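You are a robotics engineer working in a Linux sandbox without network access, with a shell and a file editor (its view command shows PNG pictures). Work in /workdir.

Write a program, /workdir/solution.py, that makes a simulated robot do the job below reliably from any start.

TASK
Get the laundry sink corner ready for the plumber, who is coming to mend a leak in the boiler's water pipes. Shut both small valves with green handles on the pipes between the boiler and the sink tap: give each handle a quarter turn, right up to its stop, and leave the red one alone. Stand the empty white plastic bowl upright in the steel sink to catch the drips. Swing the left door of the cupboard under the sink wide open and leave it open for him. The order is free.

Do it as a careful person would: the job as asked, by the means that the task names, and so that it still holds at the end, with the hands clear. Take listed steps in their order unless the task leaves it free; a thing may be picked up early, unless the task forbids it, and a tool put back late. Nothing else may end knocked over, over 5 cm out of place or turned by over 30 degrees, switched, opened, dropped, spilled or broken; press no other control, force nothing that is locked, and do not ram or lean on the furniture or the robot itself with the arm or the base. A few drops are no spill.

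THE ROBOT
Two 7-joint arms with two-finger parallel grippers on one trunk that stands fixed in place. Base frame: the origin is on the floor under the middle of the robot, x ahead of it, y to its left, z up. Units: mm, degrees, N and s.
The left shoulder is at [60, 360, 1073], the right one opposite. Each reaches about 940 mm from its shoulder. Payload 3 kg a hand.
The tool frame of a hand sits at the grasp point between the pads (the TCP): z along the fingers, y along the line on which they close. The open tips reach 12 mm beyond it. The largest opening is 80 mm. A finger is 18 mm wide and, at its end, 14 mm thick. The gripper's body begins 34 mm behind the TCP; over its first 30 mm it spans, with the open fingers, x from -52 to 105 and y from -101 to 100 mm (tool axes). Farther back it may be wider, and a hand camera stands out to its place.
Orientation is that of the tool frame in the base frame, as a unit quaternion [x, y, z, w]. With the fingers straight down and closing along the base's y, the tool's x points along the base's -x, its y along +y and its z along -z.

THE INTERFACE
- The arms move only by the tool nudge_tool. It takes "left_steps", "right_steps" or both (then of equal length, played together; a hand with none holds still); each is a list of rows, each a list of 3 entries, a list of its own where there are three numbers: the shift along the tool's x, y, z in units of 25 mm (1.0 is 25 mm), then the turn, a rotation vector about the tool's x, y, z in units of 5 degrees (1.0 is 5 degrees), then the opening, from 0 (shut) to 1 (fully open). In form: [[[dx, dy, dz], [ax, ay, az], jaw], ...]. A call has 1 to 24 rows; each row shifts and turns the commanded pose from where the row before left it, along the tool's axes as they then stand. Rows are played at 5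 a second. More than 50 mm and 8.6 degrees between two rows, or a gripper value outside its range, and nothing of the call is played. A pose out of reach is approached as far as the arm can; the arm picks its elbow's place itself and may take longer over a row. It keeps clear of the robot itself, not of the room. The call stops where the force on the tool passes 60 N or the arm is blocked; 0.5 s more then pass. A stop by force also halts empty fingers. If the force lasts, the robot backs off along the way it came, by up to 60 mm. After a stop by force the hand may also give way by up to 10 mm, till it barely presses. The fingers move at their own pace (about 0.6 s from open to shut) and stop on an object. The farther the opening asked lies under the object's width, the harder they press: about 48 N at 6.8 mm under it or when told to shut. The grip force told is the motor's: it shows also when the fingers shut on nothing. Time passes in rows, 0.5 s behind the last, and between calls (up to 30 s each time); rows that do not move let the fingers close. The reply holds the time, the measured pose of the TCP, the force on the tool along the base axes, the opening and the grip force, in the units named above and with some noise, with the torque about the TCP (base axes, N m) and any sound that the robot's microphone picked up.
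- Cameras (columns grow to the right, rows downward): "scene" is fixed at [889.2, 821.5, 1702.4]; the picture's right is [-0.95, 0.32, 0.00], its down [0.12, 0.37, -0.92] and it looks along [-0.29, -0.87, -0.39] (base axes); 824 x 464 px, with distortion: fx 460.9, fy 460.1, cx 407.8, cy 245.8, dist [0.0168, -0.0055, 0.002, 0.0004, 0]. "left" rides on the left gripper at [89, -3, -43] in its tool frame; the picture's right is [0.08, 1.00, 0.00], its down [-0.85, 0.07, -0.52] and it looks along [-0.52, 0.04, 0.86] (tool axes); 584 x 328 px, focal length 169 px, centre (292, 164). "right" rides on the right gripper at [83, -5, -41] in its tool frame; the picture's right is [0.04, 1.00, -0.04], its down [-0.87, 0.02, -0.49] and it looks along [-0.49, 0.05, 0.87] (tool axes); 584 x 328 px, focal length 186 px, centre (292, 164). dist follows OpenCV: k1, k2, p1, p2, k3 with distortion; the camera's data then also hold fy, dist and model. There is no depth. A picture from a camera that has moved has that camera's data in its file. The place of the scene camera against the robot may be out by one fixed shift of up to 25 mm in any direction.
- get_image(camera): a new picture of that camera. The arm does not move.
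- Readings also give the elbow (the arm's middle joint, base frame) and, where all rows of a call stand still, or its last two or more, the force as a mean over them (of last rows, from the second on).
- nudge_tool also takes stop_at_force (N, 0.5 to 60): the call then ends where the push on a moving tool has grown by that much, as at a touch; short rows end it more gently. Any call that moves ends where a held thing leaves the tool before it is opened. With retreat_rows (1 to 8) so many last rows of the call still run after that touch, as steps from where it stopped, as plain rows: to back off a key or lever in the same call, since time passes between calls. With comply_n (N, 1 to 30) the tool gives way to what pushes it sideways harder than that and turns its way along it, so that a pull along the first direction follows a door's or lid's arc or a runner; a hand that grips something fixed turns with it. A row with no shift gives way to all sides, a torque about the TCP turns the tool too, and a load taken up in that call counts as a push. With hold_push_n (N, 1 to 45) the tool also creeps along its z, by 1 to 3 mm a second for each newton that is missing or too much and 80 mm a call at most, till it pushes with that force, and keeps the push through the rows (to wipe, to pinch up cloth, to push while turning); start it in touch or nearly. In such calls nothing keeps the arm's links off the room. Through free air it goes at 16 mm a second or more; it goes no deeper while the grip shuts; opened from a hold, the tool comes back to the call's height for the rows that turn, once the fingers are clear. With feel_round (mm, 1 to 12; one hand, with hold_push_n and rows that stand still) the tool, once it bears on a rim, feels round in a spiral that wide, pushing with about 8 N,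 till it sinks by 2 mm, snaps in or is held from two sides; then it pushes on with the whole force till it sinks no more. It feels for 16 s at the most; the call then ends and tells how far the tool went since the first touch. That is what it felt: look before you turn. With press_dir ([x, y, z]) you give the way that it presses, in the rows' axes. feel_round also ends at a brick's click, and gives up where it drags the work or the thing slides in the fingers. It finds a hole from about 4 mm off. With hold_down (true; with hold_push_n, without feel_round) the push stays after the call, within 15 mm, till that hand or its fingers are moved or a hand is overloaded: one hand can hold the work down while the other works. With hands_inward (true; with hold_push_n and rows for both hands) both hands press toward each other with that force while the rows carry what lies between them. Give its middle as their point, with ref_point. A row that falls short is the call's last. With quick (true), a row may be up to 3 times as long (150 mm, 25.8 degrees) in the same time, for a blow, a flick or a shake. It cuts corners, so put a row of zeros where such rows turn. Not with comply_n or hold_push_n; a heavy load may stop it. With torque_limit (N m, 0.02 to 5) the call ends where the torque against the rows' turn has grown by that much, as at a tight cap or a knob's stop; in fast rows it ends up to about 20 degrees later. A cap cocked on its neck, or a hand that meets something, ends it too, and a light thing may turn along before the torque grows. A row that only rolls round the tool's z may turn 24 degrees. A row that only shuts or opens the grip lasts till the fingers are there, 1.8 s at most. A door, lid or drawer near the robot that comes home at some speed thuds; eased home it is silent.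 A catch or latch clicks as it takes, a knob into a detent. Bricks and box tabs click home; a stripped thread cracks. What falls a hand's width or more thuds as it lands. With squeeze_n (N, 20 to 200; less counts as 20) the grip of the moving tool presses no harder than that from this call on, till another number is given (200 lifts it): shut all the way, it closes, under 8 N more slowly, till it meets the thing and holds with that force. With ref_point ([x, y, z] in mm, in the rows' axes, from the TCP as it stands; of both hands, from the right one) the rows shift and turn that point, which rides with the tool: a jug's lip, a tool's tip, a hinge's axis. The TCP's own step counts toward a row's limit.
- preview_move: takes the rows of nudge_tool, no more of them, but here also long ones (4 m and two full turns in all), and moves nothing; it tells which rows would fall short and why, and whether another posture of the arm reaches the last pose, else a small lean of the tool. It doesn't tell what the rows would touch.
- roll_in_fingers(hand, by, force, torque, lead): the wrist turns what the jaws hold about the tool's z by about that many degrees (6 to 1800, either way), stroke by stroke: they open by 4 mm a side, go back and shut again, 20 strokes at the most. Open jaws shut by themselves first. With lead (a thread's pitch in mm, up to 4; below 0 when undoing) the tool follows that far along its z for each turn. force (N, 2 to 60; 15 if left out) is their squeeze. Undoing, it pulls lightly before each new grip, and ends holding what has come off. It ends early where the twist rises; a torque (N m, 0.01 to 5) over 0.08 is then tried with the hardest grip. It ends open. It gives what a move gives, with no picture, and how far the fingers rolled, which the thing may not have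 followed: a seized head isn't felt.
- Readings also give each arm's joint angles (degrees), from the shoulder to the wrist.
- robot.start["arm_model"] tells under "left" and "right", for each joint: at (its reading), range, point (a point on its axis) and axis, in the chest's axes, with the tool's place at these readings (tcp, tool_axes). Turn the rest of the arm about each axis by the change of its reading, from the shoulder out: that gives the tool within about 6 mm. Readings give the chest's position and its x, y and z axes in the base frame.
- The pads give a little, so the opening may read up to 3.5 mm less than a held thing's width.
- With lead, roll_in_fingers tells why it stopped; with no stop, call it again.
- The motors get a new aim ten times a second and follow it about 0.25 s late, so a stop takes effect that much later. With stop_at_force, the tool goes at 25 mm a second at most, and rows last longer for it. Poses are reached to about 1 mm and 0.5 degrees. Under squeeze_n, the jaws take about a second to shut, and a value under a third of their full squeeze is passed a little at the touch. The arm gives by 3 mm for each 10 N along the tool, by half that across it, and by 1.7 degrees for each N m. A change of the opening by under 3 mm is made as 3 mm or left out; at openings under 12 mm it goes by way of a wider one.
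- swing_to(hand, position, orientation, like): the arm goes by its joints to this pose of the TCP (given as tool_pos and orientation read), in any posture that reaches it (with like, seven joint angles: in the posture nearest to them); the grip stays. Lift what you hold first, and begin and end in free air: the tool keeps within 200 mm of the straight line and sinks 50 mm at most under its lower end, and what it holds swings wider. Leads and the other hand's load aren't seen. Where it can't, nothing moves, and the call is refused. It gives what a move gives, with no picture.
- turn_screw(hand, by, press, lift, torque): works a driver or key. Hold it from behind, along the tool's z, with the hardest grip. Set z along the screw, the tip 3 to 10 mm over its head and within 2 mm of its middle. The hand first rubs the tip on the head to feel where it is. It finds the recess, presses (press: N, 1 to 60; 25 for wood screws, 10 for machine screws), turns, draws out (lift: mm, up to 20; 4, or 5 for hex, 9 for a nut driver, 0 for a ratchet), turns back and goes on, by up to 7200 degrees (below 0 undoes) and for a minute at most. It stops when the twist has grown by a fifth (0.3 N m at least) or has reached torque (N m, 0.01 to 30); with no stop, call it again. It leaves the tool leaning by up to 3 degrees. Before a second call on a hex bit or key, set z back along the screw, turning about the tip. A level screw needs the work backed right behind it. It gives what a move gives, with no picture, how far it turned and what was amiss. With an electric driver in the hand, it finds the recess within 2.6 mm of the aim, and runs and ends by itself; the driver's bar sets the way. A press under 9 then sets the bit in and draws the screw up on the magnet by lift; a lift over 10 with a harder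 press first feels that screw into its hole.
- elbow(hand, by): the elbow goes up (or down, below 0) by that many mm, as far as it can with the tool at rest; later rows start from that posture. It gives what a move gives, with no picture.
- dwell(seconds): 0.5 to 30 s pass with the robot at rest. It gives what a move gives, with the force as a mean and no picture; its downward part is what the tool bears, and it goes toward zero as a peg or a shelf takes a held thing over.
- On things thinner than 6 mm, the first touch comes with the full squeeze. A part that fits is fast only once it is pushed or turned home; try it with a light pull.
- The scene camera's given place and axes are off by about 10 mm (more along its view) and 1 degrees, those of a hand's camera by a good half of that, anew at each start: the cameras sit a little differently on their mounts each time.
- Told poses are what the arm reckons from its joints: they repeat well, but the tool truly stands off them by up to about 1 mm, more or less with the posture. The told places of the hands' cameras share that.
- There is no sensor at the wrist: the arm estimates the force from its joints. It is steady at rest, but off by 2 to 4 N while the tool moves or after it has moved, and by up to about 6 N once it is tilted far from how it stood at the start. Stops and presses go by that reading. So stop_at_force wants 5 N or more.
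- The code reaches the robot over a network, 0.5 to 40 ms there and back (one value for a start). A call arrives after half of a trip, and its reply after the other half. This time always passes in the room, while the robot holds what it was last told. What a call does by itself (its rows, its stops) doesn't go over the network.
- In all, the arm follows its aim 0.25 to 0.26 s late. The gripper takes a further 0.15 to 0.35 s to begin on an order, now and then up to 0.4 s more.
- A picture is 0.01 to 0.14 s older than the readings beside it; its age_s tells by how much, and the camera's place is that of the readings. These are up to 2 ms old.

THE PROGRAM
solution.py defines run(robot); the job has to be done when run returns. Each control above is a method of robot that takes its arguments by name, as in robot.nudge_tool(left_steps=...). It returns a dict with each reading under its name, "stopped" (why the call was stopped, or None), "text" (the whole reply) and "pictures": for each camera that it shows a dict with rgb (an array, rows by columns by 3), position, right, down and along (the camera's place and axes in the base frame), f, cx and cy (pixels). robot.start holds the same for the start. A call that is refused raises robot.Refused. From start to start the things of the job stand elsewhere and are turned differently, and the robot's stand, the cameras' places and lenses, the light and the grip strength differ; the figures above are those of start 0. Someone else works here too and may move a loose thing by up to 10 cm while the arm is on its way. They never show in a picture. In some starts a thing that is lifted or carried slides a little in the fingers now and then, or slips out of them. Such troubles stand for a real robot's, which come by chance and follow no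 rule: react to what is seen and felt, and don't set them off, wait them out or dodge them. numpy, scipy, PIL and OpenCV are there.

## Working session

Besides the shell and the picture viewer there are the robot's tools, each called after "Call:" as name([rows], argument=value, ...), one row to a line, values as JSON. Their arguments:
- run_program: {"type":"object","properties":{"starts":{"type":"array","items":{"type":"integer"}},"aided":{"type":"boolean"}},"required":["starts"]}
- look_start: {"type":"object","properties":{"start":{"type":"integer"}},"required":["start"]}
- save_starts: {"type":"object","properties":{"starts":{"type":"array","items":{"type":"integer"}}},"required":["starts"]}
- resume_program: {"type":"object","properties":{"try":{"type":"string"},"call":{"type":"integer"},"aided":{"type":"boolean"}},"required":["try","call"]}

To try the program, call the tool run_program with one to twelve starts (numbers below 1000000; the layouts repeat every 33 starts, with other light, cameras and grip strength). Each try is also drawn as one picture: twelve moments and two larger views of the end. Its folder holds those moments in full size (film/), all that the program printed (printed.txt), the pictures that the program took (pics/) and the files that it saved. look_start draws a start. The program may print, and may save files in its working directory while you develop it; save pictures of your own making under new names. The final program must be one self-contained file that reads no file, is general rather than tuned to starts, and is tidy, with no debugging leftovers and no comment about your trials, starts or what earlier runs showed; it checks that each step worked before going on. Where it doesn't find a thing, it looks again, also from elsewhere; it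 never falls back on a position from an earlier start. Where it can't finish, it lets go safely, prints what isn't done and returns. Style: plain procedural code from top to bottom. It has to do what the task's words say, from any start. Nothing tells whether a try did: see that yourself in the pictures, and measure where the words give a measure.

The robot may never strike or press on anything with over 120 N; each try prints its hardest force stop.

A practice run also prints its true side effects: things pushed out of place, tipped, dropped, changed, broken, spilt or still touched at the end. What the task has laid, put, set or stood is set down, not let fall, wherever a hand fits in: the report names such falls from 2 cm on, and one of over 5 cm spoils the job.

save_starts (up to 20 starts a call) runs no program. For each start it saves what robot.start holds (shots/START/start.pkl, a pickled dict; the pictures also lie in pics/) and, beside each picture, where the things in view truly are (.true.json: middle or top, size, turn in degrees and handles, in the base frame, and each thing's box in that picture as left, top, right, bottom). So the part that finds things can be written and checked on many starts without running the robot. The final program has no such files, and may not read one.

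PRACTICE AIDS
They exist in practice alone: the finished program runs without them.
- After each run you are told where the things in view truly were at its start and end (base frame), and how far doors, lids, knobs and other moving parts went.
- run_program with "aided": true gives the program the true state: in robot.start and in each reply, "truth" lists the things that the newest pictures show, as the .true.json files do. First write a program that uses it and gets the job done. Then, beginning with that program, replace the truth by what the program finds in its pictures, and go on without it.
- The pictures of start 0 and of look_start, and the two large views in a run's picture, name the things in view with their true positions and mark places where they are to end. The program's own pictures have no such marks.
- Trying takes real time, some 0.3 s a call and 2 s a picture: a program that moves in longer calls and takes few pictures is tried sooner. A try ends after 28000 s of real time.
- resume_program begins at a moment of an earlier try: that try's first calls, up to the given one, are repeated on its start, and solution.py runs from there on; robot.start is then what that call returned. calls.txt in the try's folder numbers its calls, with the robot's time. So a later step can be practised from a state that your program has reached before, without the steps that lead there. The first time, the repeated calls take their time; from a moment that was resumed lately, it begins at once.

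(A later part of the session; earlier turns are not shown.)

```bash
cd /workdir; cat > common.py <<'E'
import pickle,json,glob,numpy as np
np.set_printoptions(suppress=True,linewidth=220,precision=2)
def load(s):
    d=pickle.load(open(f'/workdir/shots/{s}/start.pkl','rb'))
    T={}
    for c in ('scene','left','right'):
        for t in json.load(open(f'/workdir/shots/{s}/pics/000_{c}.true.json'))['things']: T[t['name']]=t
    return d,T
E
cat > tab.py <<'E'
from common import *
for s in range(40):
    d,T=load(s)
    p=d['pictures']['scene']
    g=T['green filling valve'];b=T['boiler cold inlet valve'];k=T['sink'];D=T['left laundry sink door'];B=T['white plastic bowl']
    yaw=np.radians(k['yaw']-180)
    R=np.array([[np.cos(yaw),np.sin(yaw),0],[-np.sin(yaw),np.cos(yaw),0],[0,0,1]])
    o=np.array(k['top'])*[1,1,0]; sc=k['size'][1]/450
    f=lambda q:(R@(np.array(q)-o)/sc).round().astype(int)
    print(s,'yaw',(k['yaw']-180+180)%360-180,'sc %.3f'%sc,'sink',np.array(k['top']).astype(int),'| g',f(g['handles'][0]),'b',f(b['handles'][0]),'dh',f(D['handles'][0]),'dp',f(D['pivot']),'bowl',f(B['centre']),'rob',f([0,0,0])[:2],'cam',f(p['position']),g['now'],b['now'],D['now'],[n for n in T if n not in('green filling valve','boiler cold inlet valve','sink','left laundry sink door','white plastic bowl')])
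E
python3 tab.py
python3 - <<'E'
import cv2,numpy as np
for k in range(0,36,6):
    ims=[cv2.imread(f'/workdir/shots/{s}/pics/000_scene.png') for s in range(k,k+6)]
    for i,im in enumerate(ims): cv2.putText(im,str(k+i),(5,25),0,1,(0,0,255),2)
    cv2.imwrite(f'/workdir/pics/m{k}.png',np.vstack([np.hstack(ims[i:i+2]) for i in (0,2,4)]))
E
```

```text
0 yaw -47.0 sc 1.047 sink [ 494 -632  769] | g [ 176  -54 1348] b [ 161 -119 1383] dh [-283   22  725] dp [-254  303  101] bowl [-135  619  930] rob [-763   67] cam [-758 1223 1626] 90.0 90.0 0.0 []
1 yaw -39.0 sc 1.004 sink [ 510 -526  735] | g [ 176  -54 1346] b [ 162 -119 1381] dh [-284   23  722] dp [-253  303   98] bowl [-182  629  928] rob [-724   87] cam [-703  836 2062] 90.0 90.0 0.0 []
2 yaw -43.0 sc 1.053 sink [ 544 -512  778] | g [ 176  -53 1353] b [ 162 -118 1388] dh [-283   21  728] dp [-255  303  103] bowl [-141  718  935] rob [-709    3] cam [-1063   844  1856] 90.0 90.0 0.0 []
3 yaw -40.0 sc 1.038 sink [ 519 -577  757] | g [ 176  -52 1343] b [ 162 -117 1379] dh [-283   20  720] dp [-256  302   95] bowl [-148  725  925] rob [-740  104] cam [-556 1232 1818] 90.0 90.0 0.0 []
4 yaw -38.0 sc 1.004 sink [ 513 -510  730] | g [ 176  -53 1341] b [ 161 -118 1376] dh [-284   23  717] dp [-253  305   93] bowl [-113  686  924] rob [-715   86] cam [-910 1033 1860] 90.0 90.0 0.0 []
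5 yaw -4.0 sc 1.009 sink [ 731 -125  744] | g [ 176  -54 1351] b [ 161 -119 1387] dh [-283   22  728] dp [-254  303  103] bowl [-151  561  934] rob [-731   73] cam [-904 1758 2129] 90.0 90.0 0.0 []
6 yaw -44.0 sc 1.042 sink [ 480 -589  762] | g [ 176  -53 1345] b [ 161 -117 1381] dh [-283   21  721] dp [-255  303   97] bowl [-201  630  928] rob [-724   87] cam [-741 1744 2213] 90.0 90.0 0.0 []
7 yaw -40.0 sc 1.044 sink [ 531 -559  771] | g [ 176  -52 1353] b [ 162 -118 1388] dh [-284   21  729] dp [-256  302  104] bowl [-184  554  934] rob [-733   83] cam [-888  989 1795] 90.0 90.0 0.0 []
8 yaw -42.0 sc 1.002 sink [ 504 -556  743] | g [ 176  -54 1356] b [ 161 -118 1391] dh [-284   22  731] dp [-255  303  107] bowl [-140  615  937] rob [-745   76] cam [-365 1130 1929] 90.0 90.0 0.0 []
9 yaw -5.0 sc 1.027 sink [ 754 -180  752] | g [ 176  -54 1346] b [ 161 -119 1382] dh [-283   24  723] dp [-253  304   98] bowl [-101  551  929] rob [-747  111] cam [-530 1074 1865] 90.0 90.0 0.0 []
10 yaw 6.0 sc 0.942 sink [ 763 -369  690] | g [ 176  -53 1347] b [ 163 -117 1382] dh [-283   19  723] dp [-256  301   99] bowl [-137  425  929] rob [-764  474] cam [-826 -322 2057] 90.0 90.0 0.0 []
11 yaw -3.0 sc 0.933 sink [ 740 -534  681] | g [ 176  -54 1344] b [ 161 -118 1379] dh [-282   25  720] dp [-252  305   96] bowl [-200  476  926] rob [-822  530] cam [-593 1223 1650] 90.0 90.0 0.0 []
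12 yaw -6.0 sc 1.009 sink [ 743 -166  739] | g [ 176  -53 1346] b [ 161 -119 1381] dh [-283   23  722] dp [-254  304   98] bowl [-90 476 929] rob [-750   87] cam [-752 1130 1652] 90.0 90.0 0.0 []
13 yaw -6.0 sc 1.020 sink [ 754 -172  758] | g [ 177  -52 1358] b [ 163 -117 1393] dh [-283   20  733] dp [-257  300  109] bowl [-127  495  939] rob [-753   90] cam [-451 1155 2269] 90.0 90.0 0.0 []
14 yaw -41.0 sc 1.024 sink [ 525 -538  745] | g [ 175  -54 1340] b [ 160 -119 1375] dh [-283   23  716] dp [-253  303   94] bowl [-181  634  923] rob [-731   60] cam [-542 1085 1916] 90.0 90.0 0.0 []
15 yaw 4.0 sc 0.911 sink [ 752 -496  665] | g [ 177  -52 1343] b [ 162 -117 1380] dh [-282   21  720] dp [-255  302   97] bowl [-118  567  926] rob [-785  601] cam [-963 -279 2013] 90.0 90.0 0.0 []
16 yaw -49.0 sc 1.049 sink [ 504 -568  769] | g [ 177  -53 1347] b [ 162 -117 1382] dh [-283   21  723] dp [-256  303   98] bowl [-128  502  929] rob [-724   -7] cam [-665 1019 1832] 90.0 90.0 0.0 []
17 yaw -43.0 sc 1.004 sink [ 505 -574  736] | g [ 176  -52 1346] b [ 162 -117 1381] dh [-282   20  723] dp [-256  301  100] bowl [-179  713  929] rob [-757   75] cam [-932  980 1890] 90.0 90.0 0.0 []
18 yaw -41.0 sc 0.929 sink [ 503 -480  680] | g [ 176  -52 1347] b [ 163 -117 1381] dh [-284   20  721] dp [-257  301   97] bowl [-185  621  928] rob [-748   35] cam [-650 1085 1974] 90.0 90.0 0.0 ['boiler control flap']
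19 yaw -41.0 sc 1.002 sink [ 522 -531  739] | g [ 176  -55 1352] b [ 161 -119 1388] dh [-283   23  727] dp [-253  305  103] bowl [-158  559  933] rob [-741   58] cam [-580  959 2007] 90.0 90.0 0.0 []
20 yaw 4.0 sc 0.927 sink [ 742 -498  691] | g [ 176  -52 1360] b [ 162 -117 1395] dh [-284   22  736] dp [-256  302  111] bowl [-128  657  941] rob [-761  592] cam [-863 -244 2098] 90.0 90.0 0.0 []
21 yaw -45.0 sc 1.011 sink [ 487 -557  745] | g [ 176  -54 1351] b [ 162 -118 1387] dh [-284   22  726] dp [-255  304  103] bowl [-138  572  934] rob [-730   49] cam [-651 1212 1713] 90.0 90.0 0.0 []
22 yaw -42.0 sc 1.007 sink [ 498 -514  750] | g [ 175  -55 1358] b [ 160 -119 1394] dh [-283   25  734] dp [-252  305  111] bowl [-161  651  940] rob [-709   48] cam [-1156  1218  2020] 90.0 90.0 0.0 []
23 yaw -39.0 sc 1.016 sink [ 586 -504  746] | g [ 176  -53 1349] b [ 161 -118 1384] dh [-283   21  725] dp [-255  303  100] bowl [-84 427 932] rob [-761   23] cam [-1537  1938  2266] 90.0 90.0 0.0 []
24 yaw -47.0 sc 1.029 sink [ 461 -622  756] | g [ 176  -54 1349] b [ 161 -118 1385] dh [-283   24  725] dp [-254  305  101] bowl [-164  687  931] rob [-748   85] cam [-943 1758 2203] 90.0 90.0 0.0 []
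25 yaw -2.0 sc 0.978 sink [ 704 -149  727] | g [ 176  -54 1357] b [ 161 -119 1393] dh [-283   23  733] dp [-253  304  109] bowl [-207  610  940] rob [-725  127] cam [-632 1225 1776] 90.0 90.0 0.0 []
26 yaw -5.0 sc 0.922 sink [ 680 -527  679] | g [ 177  -54 1350] b [ 162 -119 1386] dh [-283   22  725] dp [-254  303  102] bowl [-191  514  933] rob [-784  505] cam [-840 -466 1980] 90.0 90.0 0.0 []
27 yaw -41.0 sc 1.053 sink [ 598 -572  784] | g [ 177  -54 1359] b [ 161 -119 1394] dh [-282   24  735] dp [-253  305  110] bowl [-127  503  941] rob [-785   37] cam [-703 1318 1873] 90.0 90.0 0.0 ['relay power adapter', 'boiler plug', 'relay adapter cord', 'boiler cord']
28 yaw -45.0 sc 1.042 sink [ 500 -614  772] | g [ 176  -54 1355] b [ 161 -118 1390] dh [-284   22  731] dp [-255  303  107] bowl [-102  552  938] rob [-756   77] cam [-635 1417 2005] 90.0 90.0 0.0 []
29 yaw -7.0 sc 1.033 sink [ 724 -160  768] | g [ 176  -52 1357] b [ 162 -118 1392] dh [-283   20  733] dp [-257  301  109] bowl [-93 583 940] rob [-714   68] cam [-883  969 1825] 90.0 90.0 0.0 ['boiler cord', 'relay power adapter', 'detergent cap', 'bleach cap', 'relay adapter cord', 'swan neck spout', 'rubber glove', 'bleach jug', 'detergent bottle', 'checked dish cloth']
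30 yaw -41.0 sc 1.031 sink [ 521 -504  752] | g [ 176  -51 1342] b [ 163 -117 1378] dh [-283   20  719] dp [-257  301   95] bowl [-186  420  924] rob [-702   37] cam [-756 1426 1901] 90.0 90.0 0.0 []
31 yaw -40.0 sc 0.929 sink [ 487 -490  682] | g [ 176  -54 1349] b [ 162 -119 1384] dh [-284   23  725] dp [-254  304  100] bowl [-118  536  931] rob [-741   67] cam [-721 1245 1687] 90.0 90.0 0.0 ['boiler control flap', 'boiler cord']
32 yaw -43.0 sc 1.051 sink [ 520 -589  781] | g [ 177  -53 1357] b [ 163 -117 1393] dh [-283   19  734] dp [-257  300  109] bowl [-150  482  940] rob [-744   72] cam [-398 1225 1735] 90.0 90.0 0.0 []
33 yaw -47.0 sc 1.047 sink [ 494 -632  769] | g [ 176  -54 1348] b [ 161 -119 1383] dh [-283   22  725] dp [-254  303  101] bowl [-134  619  930] rob [-763   67] cam [-688 1251 1631] 90.0 90.0 0.0 []
34 yaw -39.0 sc 1.004 sink [ 510 -526  735] | g [ 176  -55 1346] b [ 162 -119 1381] dh [-284   23  722] dp [-253  303   98] bowl [-182  629  928] rob [-724   87] cam [-1261  2173  2283] 90.0 90.0 0.0 []
35 yaw -43.0 sc 1.053 sink [ 544 -512  778] | g [ 176  -53 1353] b [ 162 -118 1388] dh [-283   21  728] dp [-255  303  103] bowl [-141  718  935] rob [-709    3] cam [-281 1534 2025] 90.0 90.0 0.0 []
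36 yaw -40.0 sc 1.038 sink [ 519 -577  757] | g [ 176  -52 1343] b [ 162 -117 1379] dh [-283   20  720] dp [-256  302   95] bowl [-148  725  925] rob [-740  104] cam [-1109  1366  1874] 90.0 90.0 0.0 []
37 yaw -38.0 sc 1.004 sink [ 513 -510  730] | g [ 176  -53 1341] b [ 161 -118 1376] dh [-284   23  717] dp [-253  305   93] bowl [-113  686  924] rob [-715   86] cam [-158 1044 2046] 90.0 90.0 0.0 []
38 yaw -4.0 sc 1.009 sink [ 731 -125  744] | g [ 176  -54 1351] b [ 161 -119 1387] dh [-283   22  728] dp [-254  303  103] bowl [-151  561  934] rob [-731   73] cam [-646 1050 1890] 90.0 90.0 0.0 []
39 yaw -44.0 sc 1.042 sink [ 480 -589  762] | g [ 176  -53 1345] b [ 161 -117 1381] dh [-283   21  721] dp [-255  303   97] bowl [-201  630  928] rob [-724   87] cam [-707 1789 2165] 90.0 90.0 0.0 []
```

View /workdir/pics/m0.png

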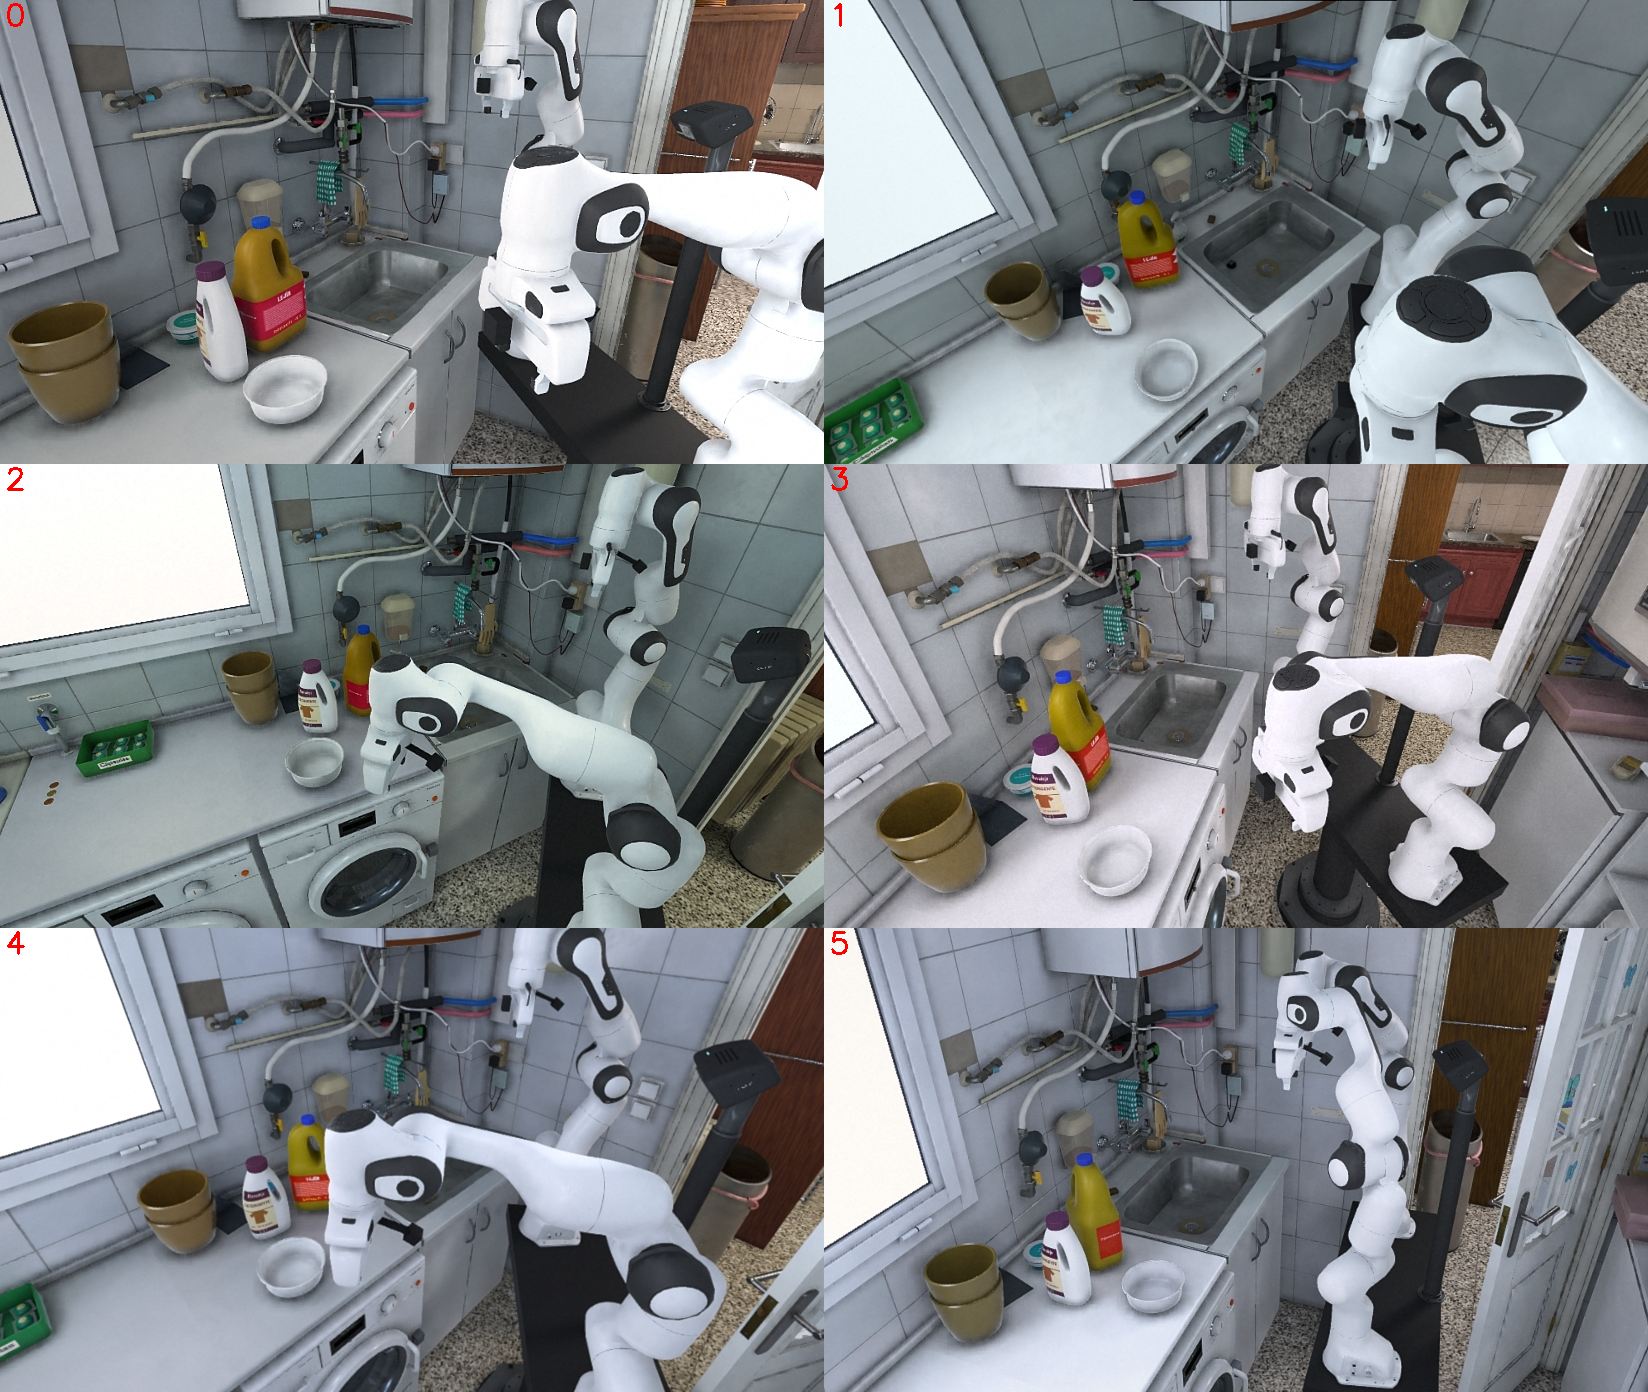

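View /workdir/pics/m6.png

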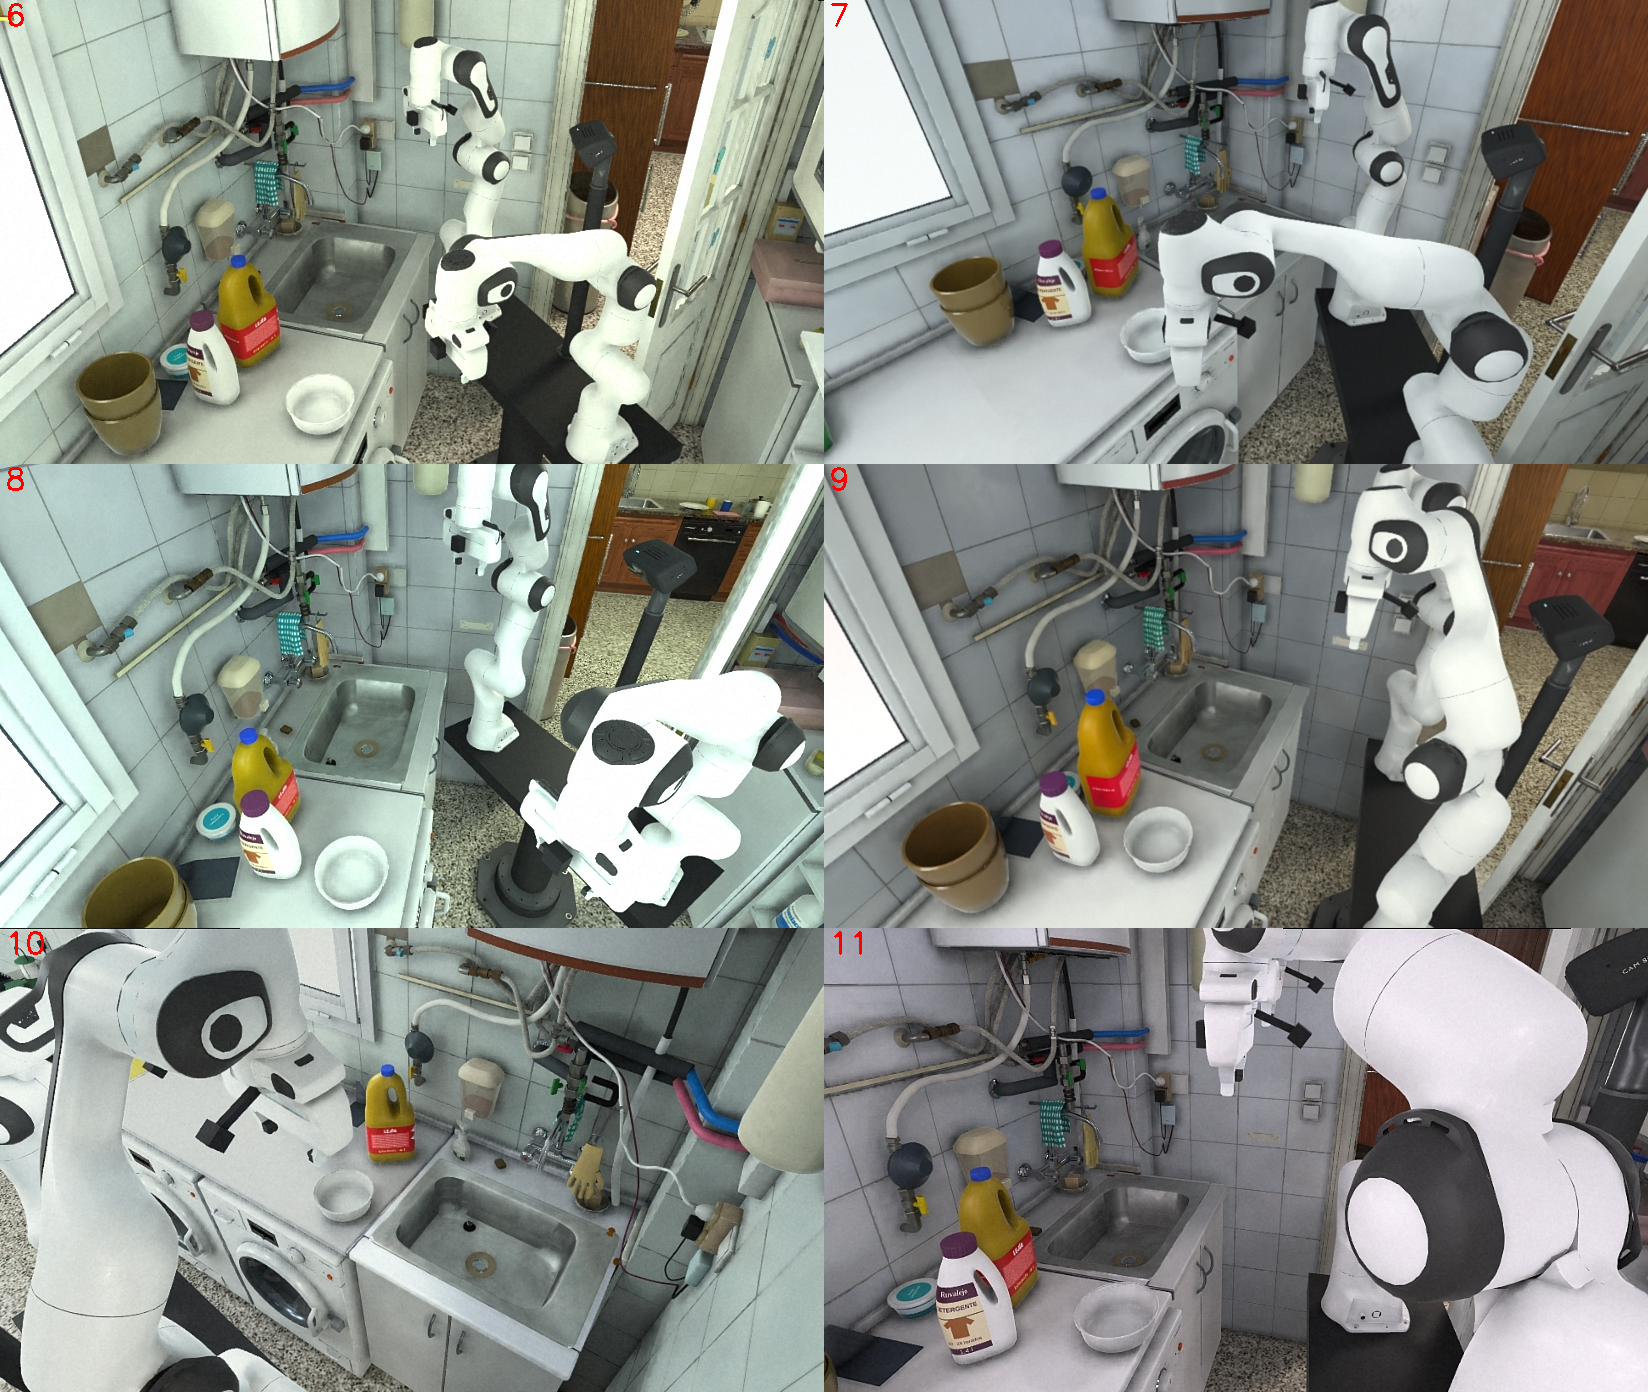

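```bash
cd /workdir; python3 - <<'E'
import cv2,numpy as np
S=[1,2,5,9,10,11,15,18,20,23,26,29]
ims=[cv2.imread(f'/workdir/shots/{s}/pics/000_right.png') for s in S]
for i,im in enumerate(ims): cv2.putText(im,str(S[i]),(5,25),0,1,(0,0,255),2)
cv2.imwrite(f'/workdir/pics/r.png',np.vstack([np.hstack(ims[i:i+3]) for i in (0,3,6,9)]))
from common import *
for s in (18,27,29):
    d,T=load(s)
    for n,t in T.items():
        if n not in('green filling valve','boiler cold inlet valve','sink','left laundry sink door','white plastic bowl'): print(s,t)
for s in range(33):
    d,T=load(s)
    print(s,np.array(d['left_joint angles']).round(),np.array(d['right_joint angles']).round(),T['white plastic bowl']['size'],T['white plastic bowl']['centre'],T['left laundry sink door']['handles'][0])
E
```

```text
18 {'name': 'boiler control flap', 'centre': [485.0, -541.0, 1686.0], 'handles': [[466.0, -524.0, 1774.0]], 'moves': 'turns', 'axis': [-0.65, -0.76, 0.0], 'pivot': [502.0, -555.0, 1583.0], 'now': 0.0, 'shut_open': [0.0, 150.0]}
27 {'name': 'relay power adapter', 'centre': [300.0, -972.0, 1281.0], 'size': [39.0, 47.0, 55.0], 'yaw': 139.0, 'tilt': 90, 'foot_top_z': [1257.0, 1305.0], 'box': [0, 240, 80, 319]}
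27 {'name': 'boiler plug', 'centre': [300.0, -972.0, 1340.0], 'size': [39.0, 39.0, 55.0], 'yaw': 139.0, 'tilt': 90, 'foot_top_z': [1321.0, 1360.0]}
27 {'name': 'relay adapter cord', 'centre': [298.0, -973.0, 1148.0], 'corners': [[274.0, -1007.0, 1139.0], [274.0, -1007.0, 1139.0], [308.0, -960.0, 1152.0], [308.0, -959.0, 1136.0]], 'top_z': 1254.0, 'box': [62, 137, 155, 247]}
27 {'name': 'boiler cord', 'centre': [444.0, -885.0, 1384.0], 'corners': [[319.0, -950.0, 1340.0], [531.0, -831.0, 1474.0], [531.0, -831.0, 1474.0], [319.0, -950.0, 1340.0]], 'top_z': 1474.0}
29 {'name': 'boiler cord', 'centre': [774.0, -498.0, 1355.0], 'corners': [[710.0, -621.0, 1313.0], [813.0, -406.0, 1444.0], [813.0, -406.0, 1444.0], [710.0, -621.0, 1313.0]], 'top_z': 1444.0}
29 {'name': 'relay power adapter', 'centre': [706.0, -649.0, 1255.0], 'size': [38.0, 46.0, 54.0], 'yaw': 173.0, 'tilt': 90, 'foot_top_z': [1231.0, 1278.0], 'box': [29, 260, 109, 315]}
29 {'name': 'detergent cap', 'centre': [887.0, 484.0, 1212.0], 'size': [61.0, 61.0, 25.0], 'yaw': -139.0, 'tilt': 0, 'foot_top_z': [1199.0, 1225.0]}
29 {'name': 'bleach cap', 'centre': [925.0, 283.0, 1325.0], 'size': [45.0, 45.0, 23.0], 'yaw': -87.0, 'tilt': 0, 'foot_top_z': [1314.0, 1336.0]}
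29 {'name': 'relay adapter cord', 'centre': [705.0, -651.0, 1124.0], 'corners': [[705.0, -691.0, 1115.0], [705.0, -691.0, 1115.0], [706.0, -635.0, 1128.0], [705.0, -634.0, 1113.0]], 'top_z': 1228.0, 'box': [94, 175, 156, 262]}
29 {'name': 'swan neck spout', 'centre': [935.0, -269.0, 1224.0], 'handles': [[929.0, -268.0, 1273.0]], 'moves': 'turns', 'axis': [0.0, 0.0, 1.0], 'pivot': [1018.0, -278.0, 1070.0], 'now': 0.0, 'shut_open': [-40.0, 40.0], 'box': [333, 248, 381, 328]}
29 {'name': 'rubber glove', 'centre': [917.0, -377.0, 1156.0], 'size': [73.0, 20.0, 242.0], 'yaw': -97.0, 'tilt': 0, 'foot_top_z': [1035.0, 1277.0], 'box': [274, 217, 316, 328]}
29 {'name': 'bleach jug', 'centre': [925.0, 283.0, 1135.0], 'size': [183.0, 120.0, 396.0], 'yaw': -87.0, 'tilt': 0, 'foot_top_z': [937.0, 1332.0], 'box': [474, 165, 584, 275]}
29 {'name': 'detergent bottle', 'centre': [884.0, 482.0, 1077.0], 'size': [137.0, 78.0, 281.0], 'yaw': -139.0, 'tilt': 0, 'foot_top_z': [937.0, 1218.0], 'box': [568, 154, 584, 183]}
29 {'name': 'checked dish cloth', 'centre': [994.0, -284.0, 1238.0], 'corners': [[1033.0, -315.0, 1191.0], [1042.0, -275.0, 1173.0], [956.0, -259.0, 1264.0], [944.0, -298.0, 1295.0]], 'top_z': 1309.0, 'own_corners': [[1043.0, -277.0, 1156.0], [961.0, -267.0, 1157.0], [954.0, -292.0, 1194.0], [1033.0, -315.0, 1191.0]], 'lies_open': 0.22, 'box': [326, 272, 366, 328]}
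0 [ 1. -6. -1. 90. -0. 95.  0.] [  3. -18.   5.  51.   3. 147.  10.] [184.0, 180.0, 66.0] [872.0, -87.0, 973.0] [309.0, -400.0, 759.0]
1 [ -1. -24.   1.  74.   0. 130.  -0.] [  8. -31.   3.  79.   2. 132.  12.] [187.0, 182.0, 64.0] [766.0, 80.0, 932.0] [303.0, -329.0, 725.0]
2 [-2. -6.  2. 90.  0. 95. -0.] [ 26. -15.   3.  42.   2. 153.  31.] [195.0, 190.0, 70.0] [951.0, 142.0, 985.0] [341.0, -292.0, 767.0]
3 [ 2. -6. -2. 90. -0. 95.  0.] [  7. -22.   3.  61.   2. 141.  11.] [183.0, 179.0, 66.0] [885.0, 98.0, 960.0] [307.0, -372.0, 747.0]
4 [ 2. -6. -2. 90. -0. 95.  0.] [  5. -27.   3.  68.   2. 139.   9.] [189.0, 185.0, 66.0] [848.0, 103.0, 928.0] [303.0, -316.0, 720.0]
5 [ 30. -13.   8.  61.   2. 132.  40.] [ 36.  -8.   6.  56.   1. 132.  43.] [180.0, 175.0, 67.0] [618.0, 450.0, 942.0] [448.0, -83.0, 734.0]
6 [ 1. -6. -1. 90. -0. 95.  0.] [  4. -20.   5.  57.   3. 143.  10.] [188.0, 184.0, 69.0] [785.0, 29.0, 967.0] [283.0, -368.0, 751.0]
7 [-2. -6.  2. 90.  0. 95. -0.] [  3. -16.   6.  49.   3. 147.  10.] [186.0, 181.0, 65.0] [756.0, 8.0, 975.0] [318.0, -352.0, 761.0]
8 [ 1. -6. -1. 90. -0. 95.  0.] [  5. -27.   3.  68.   2. 139.   9.] [183.0, 179.0, 63.0] [812.0, -4.0, 939.0] [307.0, -349.0, 733.0]
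9 [ 30.  -8.   9.  50.   2. 137.  40.] [ 32. -15.   5.  58.   2. 137.  37.] [183.0, 178.0, 68.0] [700.0, 393.0, 954.0] [467.0, -130.0, 742.0]
10 [ 42.  -2.  11.  63.   0. 119.  53.] [  6. -30.   2.  72.   1. 138.   9.] [175.0, 170.0, 62.0] [593.0, 16.0, 875.0] [496.0, -379.0, 681.0]
11 [ 48.  -4.   7.  73.   0. 110.  55.] [  6. -34.  -4.  90.  -2. 124.   1.] [176.0, 171.0, 60.0] [577.0, -81.0, 864.0] [478.0, -497.0, 672.0]
12 [ 26. -14.  11.  63.   3. 130.  39.] [ 26. -11.  13.  60.   3. 130.  41.] [189.0, 184.0, 67.0] [703.0, 321.0, 937.0] [461.0, -113.0, 728.0]
13 [ 35.  -1.   8.  41.   0. 140.  43.] [ 33.  -6.   7.  48.   1. 138.  41.] [184.0, 179.0, 66.0] [678.0, 344.0, 958.0] [469.0, -122.0, 748.0]
14 [ 1. -6. -1. 90. -0. 95.  0.] [  5. -32.   1.  74.   1. 138.   7.] [189.0, 184.0, 67.0] [811.0, 74.0, 946.0] [321.0, -330.0, 734.0]
15 [ 53.  -3.   4.  78.   0. 105.  57.] [ -5. -26.  -8.  96.  -4. 110. -14.] [170.0, 165.0, 59.0] [609.0, 12.0, 844.0] [494.0, -495.0, 656.0]
16 [-2. -6.  1. 90.  0. 95. -0.] [ 22. -24.   4.  55.   3. 149.  28.] [192.0, 187.0, 68.0] [813.0, -121.0, 974.0] [326.0, -329.0, 758.0]
17 [  4. -24.  -2.  74.  -1. 130.   1.] [  4. -37.   1.  82.   1. 135.   6.] [187.0, 182.0, 66.0] [862.0, 72.0, 933.0] [311.0, -366.0, 726.0]
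18 [ 50.  -1.   6.  71.   0. 110.  57.] [  4. -33.   4.  81.   3. 131.   9.] [164.0, 160.0, 60.0] [752.0, 68.0, 862.0] [316.0, -293.0, 670.0]
19 [ -4. -23.   2.  73.   1. 130.  -2.] [  4. -35.   2.  80.   2. 135.   6.] [179.0, 175.0, 63.0] [770.0, -4.0, 935.0] [323.0, -327.0, 729.0]
20 [ 48.  -4.   7.  72.   0. 111.  55.] [  4. -33.  -5.  82.  -4. 131.  -3.] [163.0, 159.0, 58.0] [581.0, 101.0, 872.0] [478.0, -496.0, 682.0]
21 [ 1. -6. -1. 90. -0. 95.  0.] [ 15. -38.   4.  78.   4. 140.  22.] [191.0, 186.0, 68.0] [797.0, -49.0, 944.0] [300.0, -338.0, 734.0]
22 [ 2. -6. -2. 90. -0. 95.  0.] [  4. -25.   3.  63.   2. 142.   8.] [191.0, 186.0, 64.0] [816.0, 82.0, 946.0] [303.0, -305.0, 739.0]
23 [ 1. -6. -1. 90. -0. 95.  0.] [  5. -30.   3.  73.   2. 136.   9.] [187.0, 182.0, 67.0] [793.0, -113.0, 946.0] [376.0, -306.0, 736.0]
24 [ 0. -6.  0. 90.  0. 95.  0.] [  3. -27.   3.  66.   2. 141.   7.] [186.0, 181.0, 67.0] [863.0, -17.0, 958.0] [280.0, -392.0, 746.0]
25 [ 31. -12.   8.  63.   2. 130.  41.] [ 24. -17.  10.  66.   4. 131.  37.] [182.0, 177.0, 65.0] [523.0, 454.0, 919.0] [428.0, -117.0, 717.0]
26 [ 42.  -2.  12.  65.   0. 116.  54.] [  4. -34.   2.  78.   1. 137.   6.] [168.0, 164.0, 60.0] [546.0, -39.0, 860.0] [422.0, -484.0, 669.0]
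27 [ 2. -6. -1. 90. -0. 95.  0.] [-62. -22.  -7. 107.  -3.  95. -69.] [193.0, 189.0, 70.0] [845.0, -84.0, 991.0] [390.0, -358.0, 774.0]
28 [-1. -6.  1. 90.  0. 95. -0.] [  2. -24.   1.  56.   1. 148.   4.] [188.0, 183.0, 70.0] [831.0, -132.0, 978.0] [307.0, -389.0, 762.0]
29 [ 2. -6. -2. 90. -0. 95.  0.] [ 4. -6. -4. 90. -0. 95.  0.] [182.0, 178.0, 68.0] [702.0, 450.0, 971.0] [436.0, -104.0, 757.0]
30 [ 1. -6. -1. 90.  0. 95.  0.] [ 18. -33.   4.  70.   4. 142.  24.] [184.0, 179.0, 65.0] [660.0, -51.0, 953.0] [314.0, -297.0, 741.0]
31 [ 49.  -2.   7.  72.   0. 110.  56.] [  3. -45.  -6. 104.  -5. 121.  -3.] [169.0, 165.0, 60.0] [723.0, -38.0, 865.0] [299.0, -304.0, 673.0]
32 [-1. -6.  1. 90.  0. 95. -0.] [  5. -17.   1.  43.   0. 154.   6.] [191.0, 187.0, 70.0] [750.0, -111.0, 988.0] [316.0, -371.0, 771.0]
```

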